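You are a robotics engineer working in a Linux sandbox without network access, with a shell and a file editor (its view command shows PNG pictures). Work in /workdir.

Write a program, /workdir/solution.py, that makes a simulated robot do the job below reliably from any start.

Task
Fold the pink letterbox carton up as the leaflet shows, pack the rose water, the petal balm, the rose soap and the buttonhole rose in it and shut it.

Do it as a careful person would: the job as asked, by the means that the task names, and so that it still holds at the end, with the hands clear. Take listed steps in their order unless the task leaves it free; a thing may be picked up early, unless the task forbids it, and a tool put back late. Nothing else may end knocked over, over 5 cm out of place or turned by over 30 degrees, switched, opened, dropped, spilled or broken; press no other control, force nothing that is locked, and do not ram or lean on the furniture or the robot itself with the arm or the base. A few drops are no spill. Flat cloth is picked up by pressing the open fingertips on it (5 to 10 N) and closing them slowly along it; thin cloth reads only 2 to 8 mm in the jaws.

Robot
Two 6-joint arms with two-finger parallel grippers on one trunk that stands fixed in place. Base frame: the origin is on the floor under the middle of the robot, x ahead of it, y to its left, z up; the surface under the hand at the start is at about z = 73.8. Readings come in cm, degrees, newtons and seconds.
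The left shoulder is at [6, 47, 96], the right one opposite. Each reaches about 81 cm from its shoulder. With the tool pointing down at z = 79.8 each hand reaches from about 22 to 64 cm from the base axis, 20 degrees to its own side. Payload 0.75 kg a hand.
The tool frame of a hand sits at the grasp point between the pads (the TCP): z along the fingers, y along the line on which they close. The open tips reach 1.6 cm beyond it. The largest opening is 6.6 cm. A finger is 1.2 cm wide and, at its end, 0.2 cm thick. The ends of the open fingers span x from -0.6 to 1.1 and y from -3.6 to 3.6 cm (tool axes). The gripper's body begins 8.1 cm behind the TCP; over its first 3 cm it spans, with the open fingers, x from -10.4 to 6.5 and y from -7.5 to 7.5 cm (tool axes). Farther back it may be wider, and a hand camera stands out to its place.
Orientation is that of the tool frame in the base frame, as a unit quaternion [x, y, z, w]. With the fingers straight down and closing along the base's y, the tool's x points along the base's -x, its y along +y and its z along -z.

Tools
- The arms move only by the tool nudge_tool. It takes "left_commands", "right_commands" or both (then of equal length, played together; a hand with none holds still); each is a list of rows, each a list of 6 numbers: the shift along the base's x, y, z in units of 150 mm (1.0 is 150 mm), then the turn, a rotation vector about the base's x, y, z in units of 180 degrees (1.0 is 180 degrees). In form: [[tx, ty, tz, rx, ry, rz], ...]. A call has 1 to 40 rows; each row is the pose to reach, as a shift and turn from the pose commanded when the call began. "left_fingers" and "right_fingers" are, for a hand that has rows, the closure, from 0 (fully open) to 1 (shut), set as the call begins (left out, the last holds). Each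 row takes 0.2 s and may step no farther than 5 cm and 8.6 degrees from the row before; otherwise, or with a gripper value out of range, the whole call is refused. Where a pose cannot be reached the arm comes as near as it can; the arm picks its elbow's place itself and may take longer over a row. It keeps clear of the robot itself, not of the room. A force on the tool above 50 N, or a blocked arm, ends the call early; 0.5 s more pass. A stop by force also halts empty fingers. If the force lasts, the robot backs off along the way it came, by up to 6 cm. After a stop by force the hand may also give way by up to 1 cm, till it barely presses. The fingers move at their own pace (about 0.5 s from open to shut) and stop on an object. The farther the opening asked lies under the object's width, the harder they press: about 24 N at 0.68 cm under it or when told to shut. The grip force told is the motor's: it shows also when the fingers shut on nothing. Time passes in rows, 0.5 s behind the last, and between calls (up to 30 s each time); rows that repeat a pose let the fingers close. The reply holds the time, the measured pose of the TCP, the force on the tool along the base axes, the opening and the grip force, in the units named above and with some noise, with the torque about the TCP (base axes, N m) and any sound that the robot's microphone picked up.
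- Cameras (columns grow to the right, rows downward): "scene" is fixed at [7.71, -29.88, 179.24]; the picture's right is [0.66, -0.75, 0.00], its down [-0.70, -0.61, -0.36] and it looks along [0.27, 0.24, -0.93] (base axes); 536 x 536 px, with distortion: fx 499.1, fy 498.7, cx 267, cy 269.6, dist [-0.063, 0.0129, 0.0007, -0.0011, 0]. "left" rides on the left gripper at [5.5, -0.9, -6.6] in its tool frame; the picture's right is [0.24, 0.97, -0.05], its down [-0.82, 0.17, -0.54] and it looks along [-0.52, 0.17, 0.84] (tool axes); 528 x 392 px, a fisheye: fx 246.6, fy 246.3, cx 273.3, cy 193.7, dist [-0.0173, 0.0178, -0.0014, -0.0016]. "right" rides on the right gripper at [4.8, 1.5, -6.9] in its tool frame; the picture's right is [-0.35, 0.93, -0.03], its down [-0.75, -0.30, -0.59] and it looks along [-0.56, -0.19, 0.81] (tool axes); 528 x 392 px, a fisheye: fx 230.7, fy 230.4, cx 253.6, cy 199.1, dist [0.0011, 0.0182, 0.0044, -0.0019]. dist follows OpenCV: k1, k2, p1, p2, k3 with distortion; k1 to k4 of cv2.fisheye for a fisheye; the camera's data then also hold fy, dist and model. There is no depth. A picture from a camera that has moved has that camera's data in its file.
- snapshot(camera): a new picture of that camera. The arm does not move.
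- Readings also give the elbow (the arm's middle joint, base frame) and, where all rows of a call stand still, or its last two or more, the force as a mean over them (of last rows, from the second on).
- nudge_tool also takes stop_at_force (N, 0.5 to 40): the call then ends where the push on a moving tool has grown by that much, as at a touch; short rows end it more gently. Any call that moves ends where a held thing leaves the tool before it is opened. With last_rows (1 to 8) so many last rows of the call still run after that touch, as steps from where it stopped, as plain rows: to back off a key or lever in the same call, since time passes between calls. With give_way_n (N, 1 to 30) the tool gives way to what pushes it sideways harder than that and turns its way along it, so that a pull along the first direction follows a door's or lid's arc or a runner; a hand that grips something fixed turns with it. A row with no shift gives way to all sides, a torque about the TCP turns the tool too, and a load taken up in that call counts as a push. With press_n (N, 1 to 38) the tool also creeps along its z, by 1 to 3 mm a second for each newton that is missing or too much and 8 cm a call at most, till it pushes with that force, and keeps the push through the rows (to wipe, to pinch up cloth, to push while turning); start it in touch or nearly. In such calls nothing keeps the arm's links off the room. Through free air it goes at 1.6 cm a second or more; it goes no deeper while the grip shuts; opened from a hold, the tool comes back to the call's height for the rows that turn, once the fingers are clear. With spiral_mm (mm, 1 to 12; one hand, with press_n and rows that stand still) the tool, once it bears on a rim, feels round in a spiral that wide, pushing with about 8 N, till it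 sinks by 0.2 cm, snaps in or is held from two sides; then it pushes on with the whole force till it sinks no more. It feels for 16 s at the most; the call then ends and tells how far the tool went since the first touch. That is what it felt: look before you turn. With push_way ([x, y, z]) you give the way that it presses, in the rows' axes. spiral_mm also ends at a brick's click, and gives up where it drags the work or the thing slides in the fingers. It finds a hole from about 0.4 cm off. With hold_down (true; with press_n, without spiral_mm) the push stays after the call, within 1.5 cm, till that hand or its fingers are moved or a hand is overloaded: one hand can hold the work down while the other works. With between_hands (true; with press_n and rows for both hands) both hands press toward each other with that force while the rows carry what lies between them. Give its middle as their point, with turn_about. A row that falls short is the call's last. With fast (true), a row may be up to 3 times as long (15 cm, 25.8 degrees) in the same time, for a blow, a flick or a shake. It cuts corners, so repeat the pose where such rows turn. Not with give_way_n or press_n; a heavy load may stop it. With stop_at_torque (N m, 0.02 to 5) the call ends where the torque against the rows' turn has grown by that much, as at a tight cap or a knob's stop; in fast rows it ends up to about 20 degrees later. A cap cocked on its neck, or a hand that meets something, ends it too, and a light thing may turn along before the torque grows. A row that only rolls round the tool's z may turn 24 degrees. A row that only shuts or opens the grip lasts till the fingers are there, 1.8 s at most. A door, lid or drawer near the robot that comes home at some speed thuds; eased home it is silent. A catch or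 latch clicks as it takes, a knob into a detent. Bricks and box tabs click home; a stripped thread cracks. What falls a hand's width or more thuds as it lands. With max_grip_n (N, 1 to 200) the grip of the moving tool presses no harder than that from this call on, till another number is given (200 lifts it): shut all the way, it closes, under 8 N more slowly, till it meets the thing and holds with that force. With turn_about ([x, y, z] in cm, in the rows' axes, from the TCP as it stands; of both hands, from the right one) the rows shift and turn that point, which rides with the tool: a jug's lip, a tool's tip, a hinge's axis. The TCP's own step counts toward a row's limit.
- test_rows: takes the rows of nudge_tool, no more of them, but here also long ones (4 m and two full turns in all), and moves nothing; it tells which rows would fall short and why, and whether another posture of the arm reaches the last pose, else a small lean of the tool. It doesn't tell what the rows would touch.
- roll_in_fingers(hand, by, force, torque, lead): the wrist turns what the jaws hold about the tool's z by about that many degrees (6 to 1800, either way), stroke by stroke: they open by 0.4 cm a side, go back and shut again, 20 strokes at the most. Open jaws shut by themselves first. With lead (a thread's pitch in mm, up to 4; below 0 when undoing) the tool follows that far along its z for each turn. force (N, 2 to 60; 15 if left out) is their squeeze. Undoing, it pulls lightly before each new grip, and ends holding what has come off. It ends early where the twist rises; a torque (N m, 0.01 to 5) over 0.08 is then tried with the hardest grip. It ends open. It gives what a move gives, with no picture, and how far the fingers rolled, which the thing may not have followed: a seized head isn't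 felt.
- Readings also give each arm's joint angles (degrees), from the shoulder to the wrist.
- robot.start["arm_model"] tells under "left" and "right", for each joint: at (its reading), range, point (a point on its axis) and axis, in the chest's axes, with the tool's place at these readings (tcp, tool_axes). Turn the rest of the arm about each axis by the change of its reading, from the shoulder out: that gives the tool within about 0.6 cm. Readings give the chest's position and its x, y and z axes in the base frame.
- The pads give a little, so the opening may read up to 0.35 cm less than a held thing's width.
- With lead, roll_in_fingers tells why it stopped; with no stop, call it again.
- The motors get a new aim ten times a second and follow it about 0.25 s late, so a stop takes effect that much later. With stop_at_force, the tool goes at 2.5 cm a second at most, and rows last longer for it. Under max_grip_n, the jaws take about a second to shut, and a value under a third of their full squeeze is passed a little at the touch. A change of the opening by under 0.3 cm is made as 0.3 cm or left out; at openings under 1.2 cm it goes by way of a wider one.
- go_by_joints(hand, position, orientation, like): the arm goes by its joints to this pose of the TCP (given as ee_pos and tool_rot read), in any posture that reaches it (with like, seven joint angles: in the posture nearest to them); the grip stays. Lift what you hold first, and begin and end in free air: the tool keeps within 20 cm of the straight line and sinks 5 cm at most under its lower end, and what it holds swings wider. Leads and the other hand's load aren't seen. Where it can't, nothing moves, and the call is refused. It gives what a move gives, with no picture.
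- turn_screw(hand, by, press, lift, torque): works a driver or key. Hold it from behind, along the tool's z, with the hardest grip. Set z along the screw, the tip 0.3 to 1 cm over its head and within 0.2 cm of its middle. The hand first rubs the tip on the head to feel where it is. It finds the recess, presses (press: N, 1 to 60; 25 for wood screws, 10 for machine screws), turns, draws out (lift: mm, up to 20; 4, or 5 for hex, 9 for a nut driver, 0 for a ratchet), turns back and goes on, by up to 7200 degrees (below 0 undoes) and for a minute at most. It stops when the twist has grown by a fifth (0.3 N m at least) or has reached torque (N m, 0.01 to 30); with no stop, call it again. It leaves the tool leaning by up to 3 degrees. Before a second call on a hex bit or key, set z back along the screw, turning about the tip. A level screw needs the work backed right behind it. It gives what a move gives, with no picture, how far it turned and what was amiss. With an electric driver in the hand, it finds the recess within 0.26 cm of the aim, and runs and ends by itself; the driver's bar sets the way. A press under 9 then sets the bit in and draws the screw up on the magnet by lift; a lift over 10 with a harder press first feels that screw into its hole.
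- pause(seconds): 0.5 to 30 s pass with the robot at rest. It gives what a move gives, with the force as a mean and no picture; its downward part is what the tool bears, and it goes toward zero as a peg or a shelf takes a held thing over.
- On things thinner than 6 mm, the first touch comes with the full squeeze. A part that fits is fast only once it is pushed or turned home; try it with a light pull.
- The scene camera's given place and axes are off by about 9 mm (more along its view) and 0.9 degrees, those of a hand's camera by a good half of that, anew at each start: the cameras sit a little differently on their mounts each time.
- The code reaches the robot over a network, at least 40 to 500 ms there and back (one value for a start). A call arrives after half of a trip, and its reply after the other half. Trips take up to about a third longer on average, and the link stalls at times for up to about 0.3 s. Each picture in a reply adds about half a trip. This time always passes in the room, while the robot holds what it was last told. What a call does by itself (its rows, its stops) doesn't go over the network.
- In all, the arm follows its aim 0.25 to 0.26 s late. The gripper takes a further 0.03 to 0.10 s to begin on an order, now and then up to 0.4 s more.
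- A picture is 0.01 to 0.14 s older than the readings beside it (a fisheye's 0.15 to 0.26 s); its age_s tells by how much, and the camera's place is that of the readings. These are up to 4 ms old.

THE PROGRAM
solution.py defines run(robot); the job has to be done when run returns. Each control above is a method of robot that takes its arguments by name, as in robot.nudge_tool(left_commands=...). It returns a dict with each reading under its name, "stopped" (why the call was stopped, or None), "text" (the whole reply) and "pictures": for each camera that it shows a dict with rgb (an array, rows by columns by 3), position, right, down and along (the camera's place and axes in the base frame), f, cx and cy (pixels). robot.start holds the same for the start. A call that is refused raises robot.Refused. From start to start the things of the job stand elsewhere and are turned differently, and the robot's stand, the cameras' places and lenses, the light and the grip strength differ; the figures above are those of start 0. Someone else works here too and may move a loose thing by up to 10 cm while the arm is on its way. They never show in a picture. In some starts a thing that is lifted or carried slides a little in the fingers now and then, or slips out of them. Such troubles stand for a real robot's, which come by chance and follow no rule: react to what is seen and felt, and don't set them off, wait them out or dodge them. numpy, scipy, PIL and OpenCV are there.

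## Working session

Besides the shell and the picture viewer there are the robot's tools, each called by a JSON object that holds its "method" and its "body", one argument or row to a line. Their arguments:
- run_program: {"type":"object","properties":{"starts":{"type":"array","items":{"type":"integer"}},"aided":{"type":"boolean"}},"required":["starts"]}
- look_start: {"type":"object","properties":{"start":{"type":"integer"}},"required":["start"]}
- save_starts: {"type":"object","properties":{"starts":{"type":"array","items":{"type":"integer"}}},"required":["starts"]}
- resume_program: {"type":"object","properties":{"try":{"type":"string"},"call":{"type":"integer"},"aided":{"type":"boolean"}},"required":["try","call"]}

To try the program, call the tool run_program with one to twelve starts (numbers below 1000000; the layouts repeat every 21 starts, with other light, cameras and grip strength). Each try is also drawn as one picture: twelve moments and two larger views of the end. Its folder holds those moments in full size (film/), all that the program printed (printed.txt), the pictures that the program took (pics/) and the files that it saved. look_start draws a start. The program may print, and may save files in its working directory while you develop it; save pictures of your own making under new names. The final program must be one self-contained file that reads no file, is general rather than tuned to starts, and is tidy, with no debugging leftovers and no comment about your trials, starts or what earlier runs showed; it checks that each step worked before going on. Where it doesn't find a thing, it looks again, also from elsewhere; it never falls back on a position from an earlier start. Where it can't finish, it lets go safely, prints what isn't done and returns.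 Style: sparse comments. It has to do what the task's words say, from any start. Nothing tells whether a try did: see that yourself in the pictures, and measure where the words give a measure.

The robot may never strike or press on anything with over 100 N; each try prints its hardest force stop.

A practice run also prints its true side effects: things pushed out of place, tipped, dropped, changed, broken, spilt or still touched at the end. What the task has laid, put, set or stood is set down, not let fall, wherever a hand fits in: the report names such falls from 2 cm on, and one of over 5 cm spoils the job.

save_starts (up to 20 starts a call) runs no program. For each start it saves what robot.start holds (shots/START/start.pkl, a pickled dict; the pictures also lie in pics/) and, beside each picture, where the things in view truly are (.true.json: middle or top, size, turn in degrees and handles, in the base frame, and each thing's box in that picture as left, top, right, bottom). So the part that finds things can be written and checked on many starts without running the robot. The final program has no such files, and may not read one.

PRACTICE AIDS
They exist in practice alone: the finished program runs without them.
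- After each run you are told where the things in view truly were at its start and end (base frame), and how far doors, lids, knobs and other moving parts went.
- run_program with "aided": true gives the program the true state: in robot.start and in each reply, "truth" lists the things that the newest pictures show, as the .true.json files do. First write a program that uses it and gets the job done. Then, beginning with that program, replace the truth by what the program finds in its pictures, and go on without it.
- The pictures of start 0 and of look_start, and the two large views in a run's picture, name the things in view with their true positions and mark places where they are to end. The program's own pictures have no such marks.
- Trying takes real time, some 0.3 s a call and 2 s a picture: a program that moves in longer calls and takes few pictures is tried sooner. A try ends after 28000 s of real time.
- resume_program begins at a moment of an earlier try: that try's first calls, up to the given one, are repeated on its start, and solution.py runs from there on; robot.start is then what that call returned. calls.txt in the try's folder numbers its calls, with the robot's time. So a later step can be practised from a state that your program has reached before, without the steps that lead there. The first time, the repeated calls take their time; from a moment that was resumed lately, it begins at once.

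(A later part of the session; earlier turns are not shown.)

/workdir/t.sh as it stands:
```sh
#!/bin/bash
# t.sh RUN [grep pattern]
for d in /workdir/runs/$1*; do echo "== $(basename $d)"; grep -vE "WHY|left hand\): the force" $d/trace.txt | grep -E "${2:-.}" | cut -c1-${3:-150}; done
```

{"method": "run_program", "body": {
  "starts": [2,3,5,6,7,8],
  "aided": true
}}

```text
start 2: the program ran to its end; ended at 719 s after 375 calls; force stops 0; side effects: none; picture: runs/083_start2/film.png
truly, at the start (base frame, cm): pink letterbox carton middle [42.8, 0.6, 74.7], turned 142.0 degrees; rose water middle [31.5, 31.8, 75.8], turned -146.0 degrees; pink letterbox carton inside top [42.7, 0.5, 74.9], turned 142.0 degrees; petal balm middle [44.8, 26.7, 75.7], turned 89.0 degrees; rose soap middle [26.9, -43.3, 75.6], turned 26.0 degrees; buttonhole rose middle [43.1, -35.9, 77.1], turned -128.0 degrees; pink letterbox carton lid middle [29.9, -16.1, 74.7], turned to 0.0 degrees (shut 90.0, open 0.0); pink letterbox carton back wall middle [36.2, -7.9, 74.7], turned to -0.0 degrees (shut 90.0, open 0.0); pink letterbox carton left lid wing middle [39.0, -23.5, 74.7], turned to 0.0 degrees (shut 90.0, open 0.0); pink letterbox carton right side middle [32.7, 8.5, 74.7], turned to 0.0 degrees (shut 90.0, open 0.0); pink letterbox carton lid flap middle [23.9, -23.9, 74.7], turned to 0.0 degrees (shut 90.0, open 0.0); pink letterbox carton right lid wing middle [20.4, -9.2, 74.7], turned to 0.0 degrees (shut 90.0, open 0.0); pink letterbox carton left back ear middle [46.4, -15.7, 74.7], turned to 0.0 degrees (shut 90.0, open 0.0); pink letterbox carton right back ear middle [26.1, -0.1, 74.7], turned to 0.0 degrees (shut 90.0, open 0.0); pink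 letterbox carton right front ear middle [39.3, 17.0, 74.7], turned to -0.0 degrees (shut 90.0, open 0.0); pink letterbox carton left side middle [53.0, -7.2, 74.7], turned to 0.0 degrees (shut 90.0, open 0.0)
truly, at the end (base frame, cm): pink letterbox carton middle [43.3, 6.9, 74.7], turned 179.0 degrees; rose water middle [31.5, 31.8, 75.8], turned -146.0 degrees; pink letterbox carton inside top [43.3, 6.8, 74.9], turned 179.0 degrees; petal balm middle [52.4, 30.0, 75.7], turned 109.0 degrees; rose soap middle [26.9, -43.3, 75.6], turned 26.0 degrees; buttonhole rose middle [52.4, -35.7, 77.1], turned 141.0 degrees; pink letterbox carton back wall middle [43.1, -3.9, 74.7], turned to 0.0 degrees (shut 90.0, open 0.0); pink letterbox carton inner wall middle [43.4, 16.3, 80.9], turned to 76.2 degrees (shut 90.0, open 0.0); pink letterbox carton left back ear middle [55.0, -3.4, 77.4], turned to -37.5 degrees (shut 90.0, open 0.0); pink letterbox carton right back ear middle [31.2, -3.0, 77.4], turned to -39.8 degrees (shut 90.0, open 0.0); pink letterbox carton lid middle [43.0, -14.2, 74.7], turned to -0.0 degrees (shut 90.0, open 0.0); pink letterbox carton left side middle [53.3, 6.8, 77.4], turned to 91.2 degrees (shut 90.0, open 0.0); pink letterbox carton right side middle [33.2, 7.1, 77.4], turned to 91.3 degrees (shut 90.0, open 0.0); pink letterbox carton wall top middle [43.4, 18.5, 79.2], turned to 20.7 degrees (shut 90.0, open 0.0); pink letterbox carton front wall middle [43.4, 16.7, 76.8], turned to 51.9 degrees (shut 90.0, open 0.0); pink letterbox carton left front ear middle [50.5, 14.7, 77.3], turned to 88.3 degrees (shut 90.0, open 0.0)
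truly, parts that move: pink letterbox carton lid turns from 90 (shut) to 0 (open) degrees: 0 at the start, 0 to 0 on the way, -0 at the end; pink letterbox carton back wall turns from 90 (shut) to 0 (open) degrees: -0 at the start, -0 to 3.1 on the way, 0 at the end; pink letterbox carton left lid wing turns from 90 (shut) to 0 (open) degrees: 0 at the start, 0 to 0.1 on the way, 0.1 at the end; pink letterbox carton right side turns from 90 (shut) to 0 (open) degrees: 0 at the start, 0 to 159.4 on the way, 91.3 at the end; pink letterbox carton lid flap turns from 90 (shut) to 0 (open) degrees: 0 at the start, 0 to 0 on the way, 0 at the end; pink letterbox carton right lid wing turns from 90 (shut) to 0 (open) degrees: 0 at the start, 0 to 0.1 on the way, 0.1 at the end; pink letterbox carton left back ear turns from 90 (shut) to 0 (open) degrees: 0 at the start, -69.5 to 0 on the way, -37.5 at the end; pink letterbox carton right back ear turns from 90 (shut) to 0 (open) degrees: 0 at the start, -73.5 to 0.7 on the way, -39.8 at the end
Not done: folding the carton, packing the gifts, shutting the lid (could not lock the front wall).

start 3: the program ran to its end; ended at 472 s after 224 calls; force stops 0; side effects: none; picture: runs/083_start3/film.png
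truly, at the start (base frame, cm): pink letterbox carton middle [36.4, -15.2, 73.6], turned 149.0 degrees; rose water middle [44.1, 21.2, 74.7], turned -162.0 degrees; pink letterbox carton inside top [36.4, -15.4, 73.8], turned 149.0 degrees; petal balm middle [32.8, 20.6, 74.7], turned -156.0 degrees; rose soap middle [23.6, -54.5, 74.6], turned -84.0 degrees; buttonhole rose middle [48.1, -55.6, 76.1], turned -109.0 degrees; pink letterbox carton right front ear middle [31.1, 0.6, 73.6], turned to -0.0 degrees (shut 90.0, open 0.0); pink letterbox carton right side middle [25.5, -8.6, 73.6], turned to 0.0 degrees (shut 90.0, open 0.0); pink letterbox carton front wall middle [42.1, -6.0, 73.6], turned to -0.0 degrees (shut 90.0, open 0.0); pink letterbox carton wall top middle [43.6, -3.4, 73.6], turned to -0.0 degrees (shut 90.0, open 0.0); pink letterbox carton inner wall middle [45.1, -0.9, 73.6], turned to -0.0 degrees (shut 90.0, open 0.0); pink letterbox carton right back ear middle [19.9, -17.8, 73.6], turned to 0.0 degrees (shut 90.0, open 0.0); pink letterbox carton left lid wing middle [35.4, -39.7, 73.6], turned to 0.0 degrees (shut 90.0, open 0.0); pink letterbox carton back wall middle [30.8, -24.5, 73.6], turned to -0.0 degrees (shut 90.0, open 0.0); pink letterbox carton left back ear middle [41.8, -31.0, 73.6], turned to 0.0 degrees (shut 90.0, open 0.0); pink letterbox carton lid middle [25.5, -33.3, 73.6], turned to -0.0 degrees (shut 90.0, open 0.0)
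truly, at the end (base frame, cm): pink letterbox carton middle [41.6, 5.8, 73.6], turned -177.0 degrees; rose water middle [51.1, 29.8, 74.7], turned -169.0 degrees; pink letterbox carton inside top [41.7, 5.6, 73.8], turned -177.0 degrees; petal balm middle [32.3, 29.8, 74.7], turned -116.0 degrees; rose soap middle [23.6, -54.5, 74.6], turned -84.0 degrees; buttonhole rose middle [48.1, -55.6, 76.1], turned -109.0 degrees; pink letterbox carton back wall middle [42.2, -5.0, 73.6], turned to -0.0 degrees (shut 90.0, open 0.0); pink letterbox carton left back ear middle [54.0, -3.7, 76.3], turned to -36.8 degrees (shut 90.0, open 0.0); pink letterbox carton left side middle [51.7, 6.3, 76.3], turned to 91.8 degrees (shut 90.0, open 0.0); pink letterbox carton lid middle [42.7, -15.3, 73.6], turned to 0.0 degrees (shut 90.0, open 0.0); pink letterbox carton right back ear middle [29.4, -5.6, 73.7], turned to 1.1 degrees (shut 90.0, open 0.0); pink letterbox carton right side middle [28.8, 5.1, 73.6], turned to 0.0 degrees (shut 90.0, open 0.0); pink letterbox carton right front ear middle [28.3, 15.9, 73.7], turned to 1.0 degrees (shut 90.0, open 0.0); pink letterbox carton right lid wing middle [31.0, -16.2, 73.6], turned to 0.0 degrees (shut 90.0, open 0.0); pink letterbox carton left lid wing middle [54.5, -15.0, 73.6], turned to 0.0 degrees (shut 90.0, open 0.0); pink letterbox carton front wall middle [41.1, 16.6, 73.6], turned to 0.0 degrees (shut 90.0, open 0.0)
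truly, parts that move: pink letterbox carton right front ear turns from 90 (shut) to 0 (open) degrees: -0 at the start, -0 to 1 on the way, 1 at the end; pink letterbox carton right side turns from 90 (shut) to 0 (open) degrees: 0 at the start, 0 to 0 on the way, 0 at the end; pink letterbox carton front wall turns from 90 (shut) to 0 (open) degrees: -0 at the start, -0 to 0.1 on the way, 0 at the end; pink letterbox carton wall top turns from 90 (shut) to 0 (open) degrees: -0 at the start, -0 to -0 on the way, -0 at the end; pink letterbox carton inner wall turns from 90 (shut) to 0 (open) degrees: -0 at the start, -0 to -0 on the way, 0 at the end; pink letterbox carton right back ear turns from 90 (shut) to 0 (open) degrees: 0 at the start, 0 to 1.1 on the way, 1.1 at the end; pink letterbox carton left lid wing turns from 90 (shut) to 0 (open) degrees: 0 at the start, 0 to 0 on the way, 0 at the end; pink letterbox carton back wall turns from 90 (shut) to 0 (open) degrees: -0 at the start, -0 to 0.4 on the way, -0 at the end
Not done: folding the carton, packing the gifts, shutting the lid (could not lift a side).

start 5: the program crashed; ended at 328 s after 186 calls; force stops 0; side effects: none; picture: runs/083_start5/film.png
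truly, at the start (base frame, cm): pink letterbox carton middle [46.7, 16.4, 75.1], turned -176.0 degrees; rose water middle [43.8, 45.6, 76.3], turned -16.0 degrees; pink letterbox carton inside top [46.7, 16.2, 75.2], turned -176.0 degrees; petal balm middle [42.4, -26.8, 76.2], turned 101.0 degrees; rose soap middle [34.4, 42.5, 76.1], turned -104.0 degrees; buttonhole rose middle [68.0, -11.1, 77.6], turned -90.0 degrees; pink letterbox carton right lid wing middle [36.5, -5.8, 75.1], turned to 0.0 degrees (shut 90.0, open 0.0); pink letterbox carton right back ear middle [34.7, 4.8, 75.1], turned to 0.0 degrees (shut 90.0, open 0.0); pink letterbox carton lid middle [48.2, -4.7, 75.1], turned to 0.0 degrees (shut 90.0, open 0.0); pink letterbox carton back wall middle [47.4, 5.6, 75.1], turned to -0.0 degrees (shut 90.0, open 0.0); pink letterbox carton lid flap middle [48.9, -14.5, 75.1], turned to 0.0 degrees (shut 90.0, open 0.0); pink letterbox carton inner wall middle [45.5, 33.1, 75.1], turned to -0.0 degrees (shut 90.0, open 0.0); pink letterbox carton wall top middle [45.7, 30.2, 75.1], turned to -0.0 degrees (shut 90.0, open 0.0); pink letterbox carton right side middle [33.9, 15.5, 75.1], turned to 0.0 degrees (shut 90.0, open 0.0); pink letterbox carton right front ear middle [33.1, 26.2, 75.1], turned to -0.0 degrees (shut 90.0, open 0.0); pink letterbox carton front wall middle [45.9, 27.2, 75.1], turned to -0.0 degrees (shut 90.0, open 0.0)
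truly, at the end (base frame, cm): pink letterbox carton middle [46.7, 16.4, 75.1], turned -176.0 degrees; rose water middle [43.8, 45.6, 76.3], turned -16.0 degrees; pink letterbox carton inside top [46.7, 16.2, 75.3], turned -176.0 degrees; petal balm middle [42.4, -26.8, 76.2], turned 101.0 degrees; rose soap middle [34.4, 42.5, 76.1], turned -104.0 degrees; buttonhole rose middle [68.2, -9.7, 77.5], turned -73.0 degrees; pink letterbox carton left lid wing middle [59.9, -4.2, 75.1], turned to 0.0 degrees (shut 90.0, open 0.0); pink letterbox carton left back ear middle [60.2, 6.6, 75.1], turned to 0.0 degrees (shut 90.0, open 0.0); pink letterbox carton lid flap middle [48.9, -14.5, 75.1], turned to -0.0 degrees (shut 90.0, open 0.0); pink letterbox carton lid middle [48.2, -4.7, 75.1], turned to 0.0 degrees (shut 90.0, open 0.0); pink letterbox carton back wall middle [47.4, 5.6, 75.1], turned to -0.0 degrees (shut 90.0, open 0.0); pink letterbox carton left side middle [59.5, 17.3, 75.1], turned to 0.0 degrees (shut 90.0, open 0.0); leaflet middle [82.5, 18.4, 88.2], turned -96.0 degrees; pink letterbox carton right lid wing middle [36.5, -5.8, 75.1], turned to 0.0 degrees (shut 90.0, open 0.0); pink letterbox carton right back ear middle [34.7, 4.8, 75.1], turned to 0.0 degrees (shut 90.0, open 0.0); pink letterbox carton left front ear middle [58.7, 28.1, 75.1], turned to 0.0 degrees (shut 90.0, open 0.0)
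truly, parts that move: pink letterbox carton right lid wing turns from 90 (shut) to 0 (open) degrees: 0 at the start, 0 to 0 on the way, 0 at the end; pink letterbox carton right back ear turns from 90 (shut) to 0 (open) degrees: 0 at the start, 0 to 0 on the way, 0 at the end; pink letterbox carton lid turns from 90 (shut) to 0 (open) degrees: 0 at the start, 0 to 0 on the way, 0 at the end; pink letterbox carton back wall turns from 90 (shut) to 0 (open) degrees: -0 at the start, -0 to -0 on the way, -0 at the end; pink letterbox carton lid flap turns from 90 (shut) to 0 (open) degrees: 0 at the start, 0 to 0 on the way, -0 at the end; pink letterbox carton inner wall turns from 90 (shut) to 0 (open) degrees: -0 at the start, -0 to -0 on the way, -0 at the end; pink letterbox carton wall top turns from 90 (shut) to 0 (open) degrees: -0 at the start, -0 to -0 on the way, -0 at the end; pink letterbox carton right side turns from 90 (shut) to 0 (open) degrees: 0 at the start, 0 to 0 on the way, -0 at the end
, in fold
    slide(job, 0)
    ~~~~~^^^^^^^^
  File "solution.py", line 1524, in slide
    make_room(job, stage)
    ~~~~~~~~~^^^^^^^^^^^^
  File "solution.py", line 1487, in make_room
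    job.until('make room', in_the_way, lambda name: carry(job, name, free_spot(job, name, stage), 8.5))
    ~~~~~~~~~^^^^^^^^^^^^^^^^^^^^^^^^^^^^^^^^^^^^^^^^^^^^^^^^^^^^^^^^^^^^^^^^^^^^^^^^^^^^^^^^^^^^^^^^^^
  File "solution.py", line 1818, in _devuntil
    DEV['what'] = what; _until(self, what, *a, **k); save_state(what); DEV['what'] = ''
                        ~~~~~~^^^^^^^^^^^^^^^^^^^^^
  File "solution.py", line 1099, in until
    raise Failed(f'could not {what}')
<run_path>.Failed: could not make room

During handling of the above exception, another exception occurred:

Traceback (most recent call last):
  File "solution.py", line 431, in call
    reply = getattr(self.robot, name)(**arguments)
Refused: it found no way there; nothing moved

The above exception was the direct cause of the following exception:

Traceback (most recent call last):
  File "solution.py", line 1834, in run
    if t < 1: return full_run(robot)
                     ~~~~~~~~^^^^^^^
  File "solution.py", line 1647, in run
    job.back_off()
    ~~~~~~~~~~~~^^
  File "solution.py", line 1072, in back_off
    hand.back_off(wider)
    ~~~~~~~~~~~~~^^^^^^^
  File "solution.py", line 1006, in back_off
    rig.go(self.name, within_reach(self.name, (p + 7 * UP, R), 57))
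    ~~~~~~^^^^^^^^^^^^^^^^^^^^^^^^^^^^^^^^^^^^^^^^^^^^^^^^^^^^^^^^^
  File "solution.py", line 446, in go
    self.call('go_by_joints', hand=hand, position=p.tolist(), orientation=Rotation.from_matrix(R).as_quat().tolist(), like=posture.tolist())
    ~~~~~~~~~^^^^^^^^^^^^^^^^^^^^^^^^^^^^^^^^^^^^^^^^^^^^^^^^^^^^^^^^^^^^^^^^^^^^^^^^^^^^^^^^^^^^^^^^^^^^^^^^^^^^^^^^^^^^^^^^^^^^^^^^^^^^^^^
  File "solution.py", line 1659, in _devcall
    r = _call(self, name, **kw)
  File "solution.py", line 433, in call
    raise Missed(f'{name} was refused: {why}') from why
<run_path>.Missed: go_by_joints was refused: it found no way there; nothing moved

start 6: the program ran to its end; ended at 709 s after 313 calls; force stops 0; side effects: none; picture: runs/083_start6/film.png
truly, at the start (base frame, cm): pink letterbox carton middle [43.1, -16.2, 75.0], turned -5.0 degrees; rose water middle [67.7, 18.5, 76.1], turned 51.0 degrees; pink letterbox carton inside top [43.1, -16.0, 75.1], turned -5.0 degrees; petal balm middle [27.4, -35.7, 76.1], turned -78.0 degrees; rose soap middle [33.7, 18.3, 75.9], turned -154.0 degrees; buttonhole rose middle [40.9, -50.9, 77.4], turned -90.0 degrees; pink letterbox carton left lid wing middle [33.4, 6.3, 75.0], turned to 0.0 degrees (shut 90.0, open 0.0); pink letterbox carton left back ear middle [31.3, -4.3, 75.0], turned to 0.0 degrees (shut 90.0, open 0.0); pink letterbox carton lid middle [45.1, 4.8, 75.0], turned to 0.0 degrees (shut 90.0, open 0.0); pink letterbox carton back wall middle [44.1, -5.4, 75.0], turned to -0.0 degrees (shut 90.0, open 0.0); pink letterbox carton inner wall middle [41.5, -32.9, 75.0], turned to -0.0 degrees (shut 90.0, open 0.0); pink letterbox carton wall top middle [41.7, -30.0, 75.0], turned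 to -0.0 degrees (shut 90.0, open 0.0); pink letterbox carton lid flap middle [46.0, 14.6, 75.0], turned to 0.0 degrees (shut 90.0, open 0.0); pink letterbox carton front wall middle [42.0, -27.0, 75.0], turned to -0.0 degrees (shut 90.0, open 0.0); pink letterbox carton left front ear middle [29.3, -25.7, 75.0], turned to -0.0 degrees (shut 90.0, open 0.0); pink letterbox carton left side middle [30.3, -15.0, 75.0], turned to 0.0 degrees (shut 90.0, open 0.0)
truly, at the end (base frame, cm): pink letterbox carton middle [43.2, -8.1, 75.0], turned -2.0 degrees; rose water middle [67.7, 18.5, 76.1], turned 51.0 degrees; pink letterbox carton inside top [43.3, -7.9, 75.1], turned -2.0 degrees; petal balm middle [27.4, -35.7, 76.1], turned -78.0 degrees; rose soap middle [60.5, 23.5, 75.9], turned 162.0 degrees; buttonhole rose middle [40.9, -50.9, 77.4], turned -90.0 degrees; pink letterbox carton back wall middle [43.6, 2.7, 75.0], turned to -0.0 degrees (shut 90.0, open 0.0); pink letterbox carton left back ear middle [31.3, 2.4, 77.5], turned to -40.0 degrees (shut 90.0, open 0.0); pink letterbox carton right back ear middle [55.7, 1.7, 77.5], turned to -37.8 degrees (shut 90.0, open 0.0); pink letterbox carton left side middle [32.9, -7.7, 77.6], turned to 85.5 degrees (shut 90.0, open 0.0); pink letterbox carton right side middle [53.6, -8.4, 77.6], turned to 85.5 degrees (shut 90.0, open 0.0); pink letterbox carton lid middle [43.9, 13.0, 75.0], turned to 0.0 degrees (shut 90.0, open 0.0); pink letterbox carton inner wall middle [42.7, -24.0, 78.6], turned to 1.2 degrees (shut 90.0, open 0.0); pink letterbox carton left front ear middle [35.6, -15.9, 77.9], turned to 85.6 degrees (shut 90.0, open 0.0); pink letterbox carton wall top middle [42.8, -21.4, 77.2], turned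 to 6.6 degrees (shut 90.0, open 0.0); pink letterbox carton right front ear middle [50.4, -16.4, 77.9], turned to 85.6 degrees (shut 90.0, open 0.0)
truly, parts that move: pink letterbox carton left lid wing turns from 90 (shut) to 0 (open) degrees: 0 at the start, 0 to 0 on the way, 0 at the end; pink letterbox carton left back ear turns from 90 (shut) to 0 (open) degrees: 0 at the start, -73.1 to 0.6 on the way, -40 at the end; pink letterbox carton lid turns from 90 (shut) to 0 (open) degrees: 0 at the start, 0 to 0 on the way, 0 at the end; pink letterbox carton back wall turns from 90 (shut) to 0 (open) degrees: -0 at the start, -0 to 1.2 on the way, -0 at the end; pink letterbox carton inner wall turns from 90 (shut) to 0 (open) degrees: -0 at the start, -0 to 14.9 on the way, 1.2 at the end; pink letterbox carton wall top turns from 90 (shut) to 0 (open) degrees: -0 at the start, -0 to 23.6 on the way, 6.6 at the end; pink letterbox carton lid flap turns from 90 (shut) to 0 (open) degrees: 0 at the start, 0 to 0 on the way, -0 at the end; pink letterbox carton front wall turns from 90 (shut) to 0 (open) degrees: -0 at the start, -0 to 84.2 on the way, 22.2 at the end
Not done: folding the carton, packing the gifts, shutting the lid (could not lock the front wall).

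start 7: the program ran to its end; ended at 497 s after 238 calls; force stops 0; side effects: none; picture: runs/083_start7/film.png
truly, at the start (base frame, cm): pink letterbox carton middle [40.9, -14.8, 74.7], turned -11.0 degrees; rose water middle [56.4, 27.9, 75.8], turned 93.0 degrees; pink letterbox carton inside top [40.9, -14.6, 74.8], turned -11.0 degrees; petal balm middle [33.7, 30.3, 75.8], turned 159.0 degrees; rose soap middle [31.5, -52.2, 75.7], turned -176.0 degrees; buttonhole rose middle [54.8, -52.4, 77.1], turned -68.0 degrees; pink letterbox carton left lid wing middle [33.4, 8.5, 74.7], turned to 0.0 degrees (shut 90.0, open 0.0); pink letterbox carton left back ear middle [30.3, -1.8, 74.7], turned to 0.0 degrees (shut 90.0, open 0.0); pink letterbox carton lid middle [44.8, 6.0, 74.7], turned to 0.0 degrees (shut 90.0, open 0.0); pink letterbox carton back wall middle [42.9, -4.1, 74.7], turned to -0.0 degrees (shut 90.0, open 0.0); pink letterbox carton inner wall middle [37.8, -31.2, 74.7], turned to -0.0 degrees (shut 90.0, open 0.0); pink letterbox carton wall top middle [38.3, -28.4, 74.7], turned to -0.0 degrees (shut 90.0, open 0.0); pink letterbox carton lid flap middle [46.7, 15.7, 74.7], turned to 0.0 degrees (shut 90.0, open 0.0); pink letterbox carton front wall middle [38.9, -25.4, 74.7], turned to -0.0 degrees (shut 90.0, open 0.0); pink letterbox carton left front ear middle [26.3, -23.0, 74.7], turned to -0.0 degrees (shut 90.0, open 0.0); pink letterbox carton left side middle [28.3, -12.4, 74.7], turned to 0.0 degrees (shut 90.0, open 0.0)
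truly, at the end (base frame, cm): pink letterbox carton middle [42.6, -5.3, 74.7], turned -3.0 degrees; rose water middle [61.9, 21.5, 75.8], turned 96.0 degrees; pink letterbox carton inside top [42.7, -5.1, 74.9], turned -3.0 degrees; petal balm middle [51.8, 34.1, 75.8], turned -161.0 degrees; rose soap middle [31.5, -52.2, 75.7], turned -176.0 degrees; buttonhole rose middle [54.8, -52.4, 77.1], turned -68.0 degrees; pink letterbox carton back wall middle [43.2, 5.5, 74.7], turned to 0.0 degrees (shut 90.0, open 0.0); pink letterbox carton inner wall middle [42.2, -14.3, 80.5], turned to 72.5 degrees (shut 90.0, open 0.0); pink letterbox carton left back ear middle [31.1, 5.4, 77.3], turned to -39.7 degrees (shut 90.0, open 0.0); pink letterbox carton right back ear middle [55.1, 4.3, 77.3], turned to -37.0 degrees (shut 90.0, open 0.0); pink letterbox carton left side middle [32.5, -4.8, 77.4], turned to 89.9 degrees (shut 90.0, open 0.0); pink letterbox carton wall top middle [42.1, -16.7, 79.2], turned to 34.4 degrees (shut 90.0, open 0.0); pink letterbox carton right side middle [52.8, -5.8, 77.4], turned to 89.9 degrees (shut 90.0, open 0.0); pink letterbox carton lid middle [43.7, 15.8, 74.7], turned to -0.0 degrees (shut 90.0, open 0.0); pink letterbox carton front wall middle [42.2, -15.1, 76.8], turned to 52.0 degrees (shut 90.0, open 0.0); pink letterbox carton right front ear middle [49.5, -13.6, 77.4], turned to 87.3 degrees (shut 90.0, open 0.0)
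truly, parts that move: pink letterbox carton left lid wing turns from 90 (shut) to 0 (open) degrees: 0 at the start, 0 to 0 on the way, 0 at the end; pink letterbox carton left back ear turns from 90 (shut) to 0 (open) degrees: 0 at the start, -73 to 1.4 on the way, -39.7 at the end; pink letterbox carton lid turns from 90 (shut) to 0 (open) degrees: 0 at the start, -0.2 to 0 on the way, -0 at the end; pink letterbox carton back wall turns from 90 (shut) to 0 (open) degrees: -0 at the start, -0 to 1.1 on the way, 0 at the end; pink letterbox carton inner wall turns from 90 (shut) to 0 (open) degrees: -0 at the start, -0 to 121.8 on the way, 72.5 at the end; pink letterbox carton wall top turns from 90 (shut) to 0 (open) degrees: -0 at the start, -0 to 64.2 on the way, 34.4 at the end; pink letterbox carton lid flap turns from 90 (shut) to 0 (open) degrees: 0 at the start, 0 to 0 on the way, 0 at the end; pink letterbox carton front wall turns from 90 (shut) to 0 (open) degrees: -0 at the start, -0 to 90.5 on the way, 52 at the end
Not done: folding the carton, packing the gifts, shutting the lid (could not lock the front wall).

start 8: the program ran to its end; ended at 508 s after 220 calls; force stops 0; side effects: none; picture: runs/083_start8/film.png
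truly, at the start (base frame, cm): pink letterbox carton middle [44.7, -16.4, 75.0], turned 42.0 degrees; rose water middle [30.3, -37.9, 76.1], turned -108.0 degrees; pink letterbox carton inside top [44.6, -16.2, 75.1], turned 42.0 degrees; petal balm middle [71.2, 18.6, 76.1], turned -24.0 degrees; rose soap middle [54.5, 38.4, 76.0], turned 159.0 degrees; buttonhole rose middle [41.5, -48.6, 77.4], turned -125.0 degrees; pink letterbox carton left front ear middle [42.4, -32.9, 75.0], turned to -0.0 degrees (shut 90.0, open 0.0); pink letterbox carton left side middle [35.2, -24.9, 75.0], turned to 0.0 degrees (shut 90.0, open 0.0); pink letterbox carton lid middle [30.6, -0.7, 75.0], turned to -0.0 degrees (shut 90.0, open 0.0); pink letterbox carton lid flap middle [24.0, 6.7, 75.0], turned to -0.0 degrees (shut 90.0, open 0.0); pink letterbox carton front wall middle [52.0, -24.4, 75.0], turned to -0.0 degrees (shut 90.0, open 0.0); pink letterbox carton right lid wing middle [39.1, 7.5, 75.0], turned to 0.0 degrees (shut 90.0, open 0.0); pink letterbox carton wall top middle [54.0, -26.6, 75.0], turned to -0.0 degrees (shut 90.0, open 0.0); pink letterbox carton left back ear middle [28.0, -16.9, 75.0], turned to 0.0 degrees (shut 90.0, open 0.0); pink letterbox carton left lid wing middle [21.6, -8.3, 75.0], turned to 0.0 degrees (shut 90.0, open 0.0); pink letterbox carton inner wall middle [55.9, -28.8, 75.0], turned to -0.0 degrees (shut 90.0, open 0.0)
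truly, at the end (base frame, cm): pink letterbox carton middle [43.5, -6.8, 75.0], turned 0.0 degrees; rose water middle [30.3, -37.9, 76.1], turned -108.0 degrees; pink letterbox carton inside top [43.5, -6.7, 75.1], turned 0.0 degrees; petal balm middle [71.2, 18.6, 76.1], turned -24.0 degrees; rose soap middle [54.5, 38.4, 76.0], turned 159.0 degrees; buttonhole rose middle [41.5, -48.6, 77.4], turned -125.0 degrees; pink letterbox carton back wall middle [43.4, 4.0, 75.0], turned to -0.0 degrees (shut 90.0, open 0.0); pink letterbox carton right back ear middle [55.4, 3.4, 77.6], turned to -37.6 degrees (shut 90.0, open 0.0); pink letterbox carton left back ear middle [31.3, 3.2, 77.6], turned to -41.1 degrees (shut 90.0, open 0.0); pink letterbox carton inner wall middle [43.5, -15.9, 80.8], turned to 72.3 degrees (shut 90.0, open 0.0); pink letterbox carton left side middle [33.3, -6.9, 77.6], turned to 89.6 degrees (shut 90.0, open 0.0); pink letterbox carton right side middle [53.7, -6.8, 77.6], turned to 89.5 degrees (shut 90.0, open 0.0); pink letterbox carton wall top middle [43.5, -18.3, 79.5], turned to 33.4 degrees (shut 90.0, open 0.0); pink letterbox carton lid middle [43.4, 14.3, 75.0], turned to 0.0 degrees (shut 90.0, open 0.0); pink letterbox carton front wall middle [43.5, -16.6, 77.1], turned to 51.9 degrees (shut 90.0, open 0.0); pink letterbox carton right front ear middle [50.8, -14.8, 77.6], turned to 87.0 degrees (shut 90.0, open 0.0)
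truly, parts that move: pink letterbox carton left front ear turns from 90 (shut) to 0 (open) degrees: -0 at the start, -67.7 to 147 on the way, 87 at the end; pink letterbox carton left side turns from 90 (shut) to 0 (open) degrees: 0 at the start, 0 to 159.8 on the way, 89.6 at the end; pink letterbox carton lid turns from 90 (shut) to 0 (open) degrees: -0 at the start, -0 to -0 on the way, 0 at the end; pink letterbox carton lid flap turns from 90 (shut) to 0 (open) degrees: -0 at the start, -0 to 0.1 on the way, 0.1 at the end; pink letterbox carton front wall turns from 90 (shut) to 0 (open) degrees: -0 at the start, -0 to 90.8 on the way, 51.9 at the end; pink letterbox carton right lid wing turns from 90 (shut) to 0 (open) degrees: 0 at the start, 0 to 0.1 on the way, 0.1 at the end; pink letterbox carton wall top turns from 90 (shut) to 0 (open) degrees: -0 at the start, -0 to 60.2 on the way, 33.4 at the end; pink letterbox carton left back ear turns from 90 (shut) to 0 (open) degrees: 0 at the start, -74.7 to 1 on the way, -41.1 at the end
Not done: folding the carton, packing the gifts, shutting the lid (could not lock the front wall).
```

```bash
cd /workdir && ./t.sh 083_start2 . 135; ./t.sh 083_start7 'lock|squee|slid|press|front|!!' 135; ./t.sh 083_start8 'lock|squee|slid|press|front|!!' 135
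```

```text
== 083_start2
cal 18 [2.3 2.6 4.4] (array([-0.28, -0.18, 74.59]), np.float64(0.09658629459923418))
  [53]  rose at [ 42.7 -35.9] 324 err [-0.1  0.1]
  [64]  balm at [44.3 26.5] 0 err [-0.2 -0. ]
161s slide the cart [86] c43.1,2.0 y149  a0.77 
180s slide the cart [96] c43.4,2.8 y155  a0.79 
199s slide the cart [106] c43.5,3.7 y159  a0.78 
217s slide the cart [116] c43.6,4.3 y165  a0.78 
236s slide the cart [126] c43.6,4.7 y169  a0.78 
254s slide the cart [136] c43.5,5.2 y172  a0.77 
271s slide the cart [146] c43.5,5.3 y174  a0.78 
287s slide the cart [156] c43.4,5.3 y175  a0.78 
304s slide the cart [166] c43.3,5.4 y176  a0.78 
320s slide the cart [176] c43.3,5.4 y177  a0.79 
337s slide the cart [186] c43.3,5.4 y177  a0.78 
353s slide the cart [196] c43.3,5.4 y178  a0.77 
370s slide the cart [206] c43.2,5.4 y178  a0.78 
414s lift a side [224] c43.2,5.5 y178 fe-=40 side-=32 a0.77  ERR side-=39/32
  side 0.68 0.02 24.4 [231] c43.2,5.5 y178 be-=-70 fe-=-62 side-=158
446s stand a side u [236] c43.2,5.5 y178 be-=-38 fe-=-29 side-=92 a0.74 
479s lift a side [248] c43.3,5.5 y178 fe+=40 side+=29 a0.72 
  side 0.42 -0.13 25.0 [255] c43.3,5.5 y178 be+=-74 fe+=-67 side+=159
511s stand a side u [260] c43.3,5.5 y178 be+=-40 fe+=-32 side+=92 a0.64 
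530s fold a front e [268] c43.3,5.5 y178 fe+=85 side+=85 a0.65 
549s fold a front e [276] c43.3,5.5 y178 fe-=84 side-=83 a0.60 
lift the front wall: the jaws shut to 0.04 cm
583s lift the front [294] c43.3,5.5 y178 front=0 inner=16 top=12 a0.62 
609s lift the front [309] c43.4,5.6 y178 front=39 inner=16 top=12 a0.62 
  squeezed [ 0.12 -7.87  1.71] 0.83 [314] c43.4,5.5 y178 front=90 inner=116 fe-=90 side-=88 fe+=90 side+=88 top=63
  slid [ 0.47 -7.9   0.32] 0.88 [315] c43.4,5.5 y178 
630s lock the front [320] c43.4,5.5 y178 front=52 inner=68 fe-=86 fe+=86 top=34 a0.57 
630s lock the front [323] c43.4,5.5 y178 front=52 inner=68 top=34 a0.57 
  squeezed [ 0.19 -7.54  1.37] 0.83 [329] c43.5,5.4 y177 tilt1 front=90 inner=121 fe-=90 side-=90 fe+=90 side+=90 top=58
  slid [ 0.61 -7.58  0.4 ] 0.92 [330] c43.5,5.5 y177 inner=119 top=60
656s lock the front [335] c43.5,5.5 y177 front=52 inner=70 fe-=87 fe+=87 top=34 a0.58 
656s lock the front [338] c43.5,5.5 y177 front=52 inner=70 top=34 a0.58 
  squeezed [ 0.63 -7.44  1.  ] 2.12 [344] c43.1,5.8 y179 tilt3 back=3 front=90 inner=133 fe-=90 fe+=90 top=29
678s lock the front [349] c43.2,5.7 y179 back=0 front=52 inner=76 fe-=88 fe+=88 top=29 a0.57 
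678s lock the front [352] c43.2,5.7 y179 front=52 inner=76 top=29 a0.56 
  squeezed [ 0.29 -7.8   1.21] 3.67 [358] c43.2,7.0 y179 front=86 inner=124 fe-=90 side-=91 fe+=90 side+=91 top=13
701s lock the front [363] c43.2,7.0 y179 front=52 inner=76 top=21 a0.45 
701s lock the front [366] c43.2,6.9 y179 front=52 inner=76 top=21 a0.53 
Not done: folding the carton, packing the gifts, shutting the lid (could not lock the front wall).
== 083_start7
164s slide the cart [88] c42.5,-5.2 y-2  a0.74 
326s fold a front e [150] c42.5,-5.5 y-3 fe-=85 side-=86 a0.61 
346s fold a front e [158] c42.5,-5.5 y-3 fe+=85 side+=84 a0.58 
380s lift the front [170] c42.5,-5.4 y-3 front=35 inner=5 top=26 a0.56 
  squeezed [ 0.01 -7.68  1.92] 0.8 [175] c42.6,-5.3 y-2 front=90 inner=120 fe-=90 side-=88 fe+=90 side+=88 top=60
  slid [-0.06 -7.69  1.08] 0.91 [176] c42.6,-5.3 y-2 
401s lock the front [181] c42.6,-5.4 y-3 front=52 inner=69 fe-=86 fe+=86 top=34 a0.57 
401s lock the front [184] c42.6,-5.4 y-3 front=52 inner=69 top=34 a0.58 
  squeezed [-0.09 -7.63  1.49] 0.8 [190] c42.7,-5.2 y-3 front=90 inner=122 fe-=90 side-=90 fe+=90 side+=90 top=58
  slid [-0.09 -7.66  1.31] 0.88 [191] c42.7,-5.3 y-3 inner=119 top=61
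427s lock the front [196] c42.7,-5.3 y-2 front=52 inner=71 fe-=87 fe+=87 top=34 a0.56 
427s lock the front [199] c42.7,-5.3 y-2 front=52 inner=71 top=34 a0.57 
  squeezed [-0.11 -7.85  1.44] 0.84 [205] c42.7,-5.2 y-2 front=90 inner=122 fe-=90 fe+=90 top=58
  slid [-0.09 -7.9   1.07] 0.91 [206] c42.7,-5.2 y-2 inner=119 top=61
453s lock the front [211] c42.7,-5.2 y-2 front=52 inner=72 fe-=87 fe+=87 top=34 a0.56 
453s lock the front [214] c42.7,-5.2 y-2 front=52 inner=72 top=34 a0.56 
  squeezed [-0.31 -7.93  1.36] 0.84 [220] c42.6,-5.3 y-3 front=90 inner=122 fe-=90 fe+=90 top=58
  slid [-0.22 -7.98  0.79] 0.91 [221] c42.6,-5.3 y-3 inner=119 top=61
478s lock the front [226] c42.6,-5.3 y-3 front=52 inner=72 fe-=87 fe+=87 top=34 a0.57 
478s lock the front [229] c42.6,-5.3 y-3 front=52 inner=72 top=34 a0.58 
Not done: folding the carton, packing the gifts, shutting the lid (could not lock the front wall).
== 083_start8
126s slide the cart [59] c43.0,-8.0 y11  a0.69 
144s slide the cart [69] c43.4,-6.7 y1  a0.71 
318s fold a front e [131] c43.2,-7.1 y0 fe-=84 side-=85 a0.49 
339s fold a front e [139] c43.2,-7.1 y0 fe+=87 side+=82 a0.60 
375s lift the front [151] c43.2,-7.1 y0 front=40 inner=17 top=11 a0.58 
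  squeezed [-0.01 -7.85  2.02] 0.8 [156] c43.3,-7.0 y0 front=90 inner=122 fe-=90 side-=88 fe+=90 side+=88 top=58
  slid [-0.22 -7.89  0.48] 0.91 [157] c43.3,-7.0 y0 inner=120 top=60
398s lock the front [162] c43.3,-7.0 y0 front=52 inner=69 fe-=86 fe+=87 top=32 a0.52 
398s lock the front [165] c43.3,-7.0 y0 front=52 inner=69 top=32 a0.53 
  !! 169 {'stopped in row 2 (right hand)': 'the held thing left the tool; the commanded pose is now the measured one'}
  squeezed [ 0.31 -7.44  2.58] 0.81 [172] c43.4,-6.9 y1 front=90 inner=122 fe-=90 side-=90 fe+=90 side+=90 top=58
  slid [ 0.02 -7.48  1.48] 0.9 [173] c43.4,-6.9 y1 inner=119 top=60
429s lock the front [178] c43.4,-6.9 y1 front=52 inner=71 fe-=87 fe+=87 top=33 a0.53 
429s lock the front [181] c43.4,-6.9 y1 front=52 inner=71 top=33 a0.53 
  squeezed [ 0.4  -7.61  2.68] 0.82 [187] c43.5,-6.8 y1 front=90 inner=122 fe-=90 fe+=90 top=58
  slid [ 0.05 -7.66  1.39] 0.92 [188] c43.4,-6.8 y1 inner=120 top=60
458s lock the front [193] c43.4,-6.8 y1 front=52 inner=72 fe-=87 fe+=87 top=34 a0.51 
458s lock the front [196] c43.4,-6.8 y1 front=52 inner=72 top=34 a0.48 
  squeezed [ 0.34 -7.64  2.71] 0.85 [202] c43.5,-6.9 y0 front=90 inner=121 fe-=90 fe+=90 top=58
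  slid [ 0.08 -7.73  1.24] 0.91 [203] c43.5,-6.9 y0 inner=120 top=60
487s lock the front [208] c43.5,-6.9 y0 front=52 inner=72 fe-=87 fe+=87 top=33 a0.50  ERR [ 0.   -0.35] 0.1
487s lock the front [211] c43.5,-6.9 y0 front=52 inner=72 top=33 a0.50  ERR [ 0.   -0.35] 0.1
Not done: folding the carton, packing the gifts, shutting the lid (could not lock the front wall).
```

```bash
cd /workdir && ./t.sh 079 . 135; ./t.sh 077 'squee|slid |press|lock' 135 | head -40; diff <(sed -n '/def roll(attempt)/,/def lock/p' runs/079_start1/solution.py 2>/dev/null| head -32) <(sed -n '/def roll(attempt)/,/def lock/p' src/i_fold.py | head -32) | head -20; ls runs/079_start1
```

```text
== 079_start1
resumed /workdir/runs/077_start1/ck_163.pkl
  squeezed [-0.23 -7.8   2.11] 0.81 [168] c42.6,6.3 y-176 front=90 inner=120 fe-=90 side-=90 fe+=90 side+=90 top=60
376s lock the front [173] c42.6,6.3 y-176 front=51 inner=66 fe-=87 side-=90 fe+=87 side+=90 top=51 
376s lock the front [176] c42.6,6.3 y-176 front=51 inner=66 fe-=87 side-=90 fe+=87 side+=90 top=51 
  squeezed [ 0.13 -7.75  1.66] 0.81 [182] c42.6,6.2 y-176 front=90 inner=120 fe-=90 fe+=90 top=59
  !! 183 {'heard': 'click, click'}
  slid [ 0.08 -7.78  1.37] 0.91 [183] c42.6,6.2 y-176 inner=100 top=80
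396s lock the front [188] c42.6,6.2 y-176 front=90 inner=100 fe-=90 side-=90 fe+=90 side+=90 top=80 
  press [ 0.01 -7.55  5.68] 19.3 [190] c42.6,6.2 y-176 inner=97 top=83
406s lock the front [194] c42.6,6.2 y-176 front=90 inner=96 fe-=90 side-=90 fe+=90 side+=90 top=83 
== 077_start0
  slid [ 0.38 -7.93  0.42] 0.86 [191] c41.8,4.7 y-179 front=90 inner=100 fe-=90 side-=90 fe+=90 side+=90 top=81
400s lock the front [196] c41.7,4.7 y-179 front=90 inner=98 fe-=90 side-=90 fe+=90 side+=90 top=81 
  press [ 0.1  -7.68  5.58] 17.3 [198] c41.7,4.7 y-179 inner=94 top=85
408s lock the front [202] c41.7,4.7 y-179 front=90 inner=94 fe-=90 side-=90 fe+=90 side+=90 top=85 
== 077_start1
  slid [-0.01 -7.59  1.63] 1.61 [169] c42.4,6.4 y-176 front=89 inner=94 fe-=90 side-=90 fe+=90 side+=90 top=76
378s lock the front [174] c42.3,6.4 y-176 front=51 inner=53 fe-=87 side-=90 fe+=87 side+=90 top=51 
378s lock the front [177] c42.3,6.4 y-176 front=51 inner=53 fe-=87 side-=90 fe+=87 side+=90 top=51 
lock the front wall: stopped in row 7 (left hand): the held thing left the tool; the commanded pose is now the measured one
403s lock the front [194] c42.7,6.2 y-176 front=51 inner=53 fe-=87 side-=90 fe+=87 side+=90 top=45 
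428s lock the front [212] c43.6,6.0 y-177 front=52 inner=53 fe-=87 side-=89 fe+=87 side+=90 top=51 
lock the front wall: stopped in row 7 (left hand): the held thing left the tool; the commanded pose is now the measured one
458s lock the front [232] c44.0,5.9 y-178 front=52 inner=54 fe-=87 side-=90 fe+=87 side+=90 top=45 
Not done: folding the carton, packing the gifts, shutting the lid (could not lock the front wall).
== 077_start11
  slid [ 0.34 -7.83  0.25] 0.93 [177] c44.4,7.4 y-180 front=90 inner=99 fe-=90 side-=90 fe+=90 side+=90 top=82
374s lock the front [182] c44.4,7.4 y-180 front=90 inner=98 fe-=90 side-=90 fe+=90 side+=90 top=82 
  press [ 0.11 -7.78  5.48] 18.4 [184] c44.4,7.4 y-180 
383s lock the front [188] c44.4,7.4 y-180 front=90 inner=98 fe-=90 side-=90 fe+=90 side+=90 top=82 
== 077_start13
lock the front wall: stopped in row 2 (left hand): the held thing left the tool; the commanded pose is now the measured one
377s lock the front [170] c42.8,7.6 y177 tilt25 back=13 front=69 inner=56 be-=-39 fe-=89 side-=92 lid=12 fe+=89 side+=92 top=62 
401s lock the front [188] c44.0,8.0 y176 back=7 front=38 inner=31 fe-=86 side-=90 lid=-2 be+=-42 fe+=88 side+=92 top=56 
lock the front wall: stopped in row 2 (left hand): the held thing left the tool; the commanded pose is now the measured one
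426s lock the front [206] c44.3,8.4 y176 front=50 inner=31 fe-=88 side-=90 fe+=88 side+=92 top=56 
452s lock the front [224] c45.2,8.3 y174 front=51 inner=31 fe-=87 side-=89 fe+=88 side+=92 top=56 
Not done: folding the carton, packing the gifts, shutting the lid (could not lock the front wall).
== 077_start4
  slid [ 0.17 -7.34  1.37] 2.1 [182] c44.6,6.4 y179 front=89 inner=77 fe-=90 side-=90 fe+=90 side+=90 top=87
428s lock the front [187] c44.6,6.4 y179 front=51 inner=43 fe-=87 side-=90 fe+=87 side+=90 top=51 
428s lock the front [190] c44.6,6.4 y179 front=51 inner=43 fe-=87 side-=90 fe+=87 side+=90 top=51 
lock the front wall: stopped in row 8 (left hand): the held thing left the tool; the commanded pose is now the measured one
456s lock the front [207] c44.6,6.4 y179 front=51 inner=41 fe-=87 side-=90 fe+=87 side+=90 top=43 
483s lock the front [225] c44.7,6.5 y179 front=51 inner=32 fe-=88 side-=91 fe+=88 side+=91 top=51 
510s lock the front [243] c44.9,6.6 y179 front=52 inner=38 fe-=88 side-=91 fe+=88 side+=91 top=51 
Not done: folding the carton, packing the gifts, shutting the lid (could not lock the front wall).
== 077_start6
14c14
<         hand.move(over(89, 153, -10, 3.4, 4.6, 5), step=0.5, jaws=3.4)
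---
>         hand.move(over(89, 153, -8, 3.4, 4.6, 5), step=0.5, jaws=3.4)
16c16
<         hand.move(hand.here(), job.tip((0, -7.6, 1.6), -9), job.tip((0, -7.8, 1.8), 2, push=-6 * attempt * Y), step=0.3, rest=6, jaws=0, braced=True)
---
>         hand.move(hand.here(), job.tip((0, -7.6, 1.6), -7), job.tip((0, -7.8, 1.8), 1 + attempt, push=-6 * attempt * Y), step=0.3, rest=6, jaws=0, braced=True)
19c19
<         if hand.arm.opening < 1.25 and not DEV.pop('abort', 0):
---
>         if hand.arm.opening < 1.25:
23c23
<         job.look(locked)
---
>         job.look(locked, sprung)
calls.txt
ck_194.pkl
film
film.png
log.pkl
looks.pkl
pics
printed.txt
solution.py
trace.txt
```

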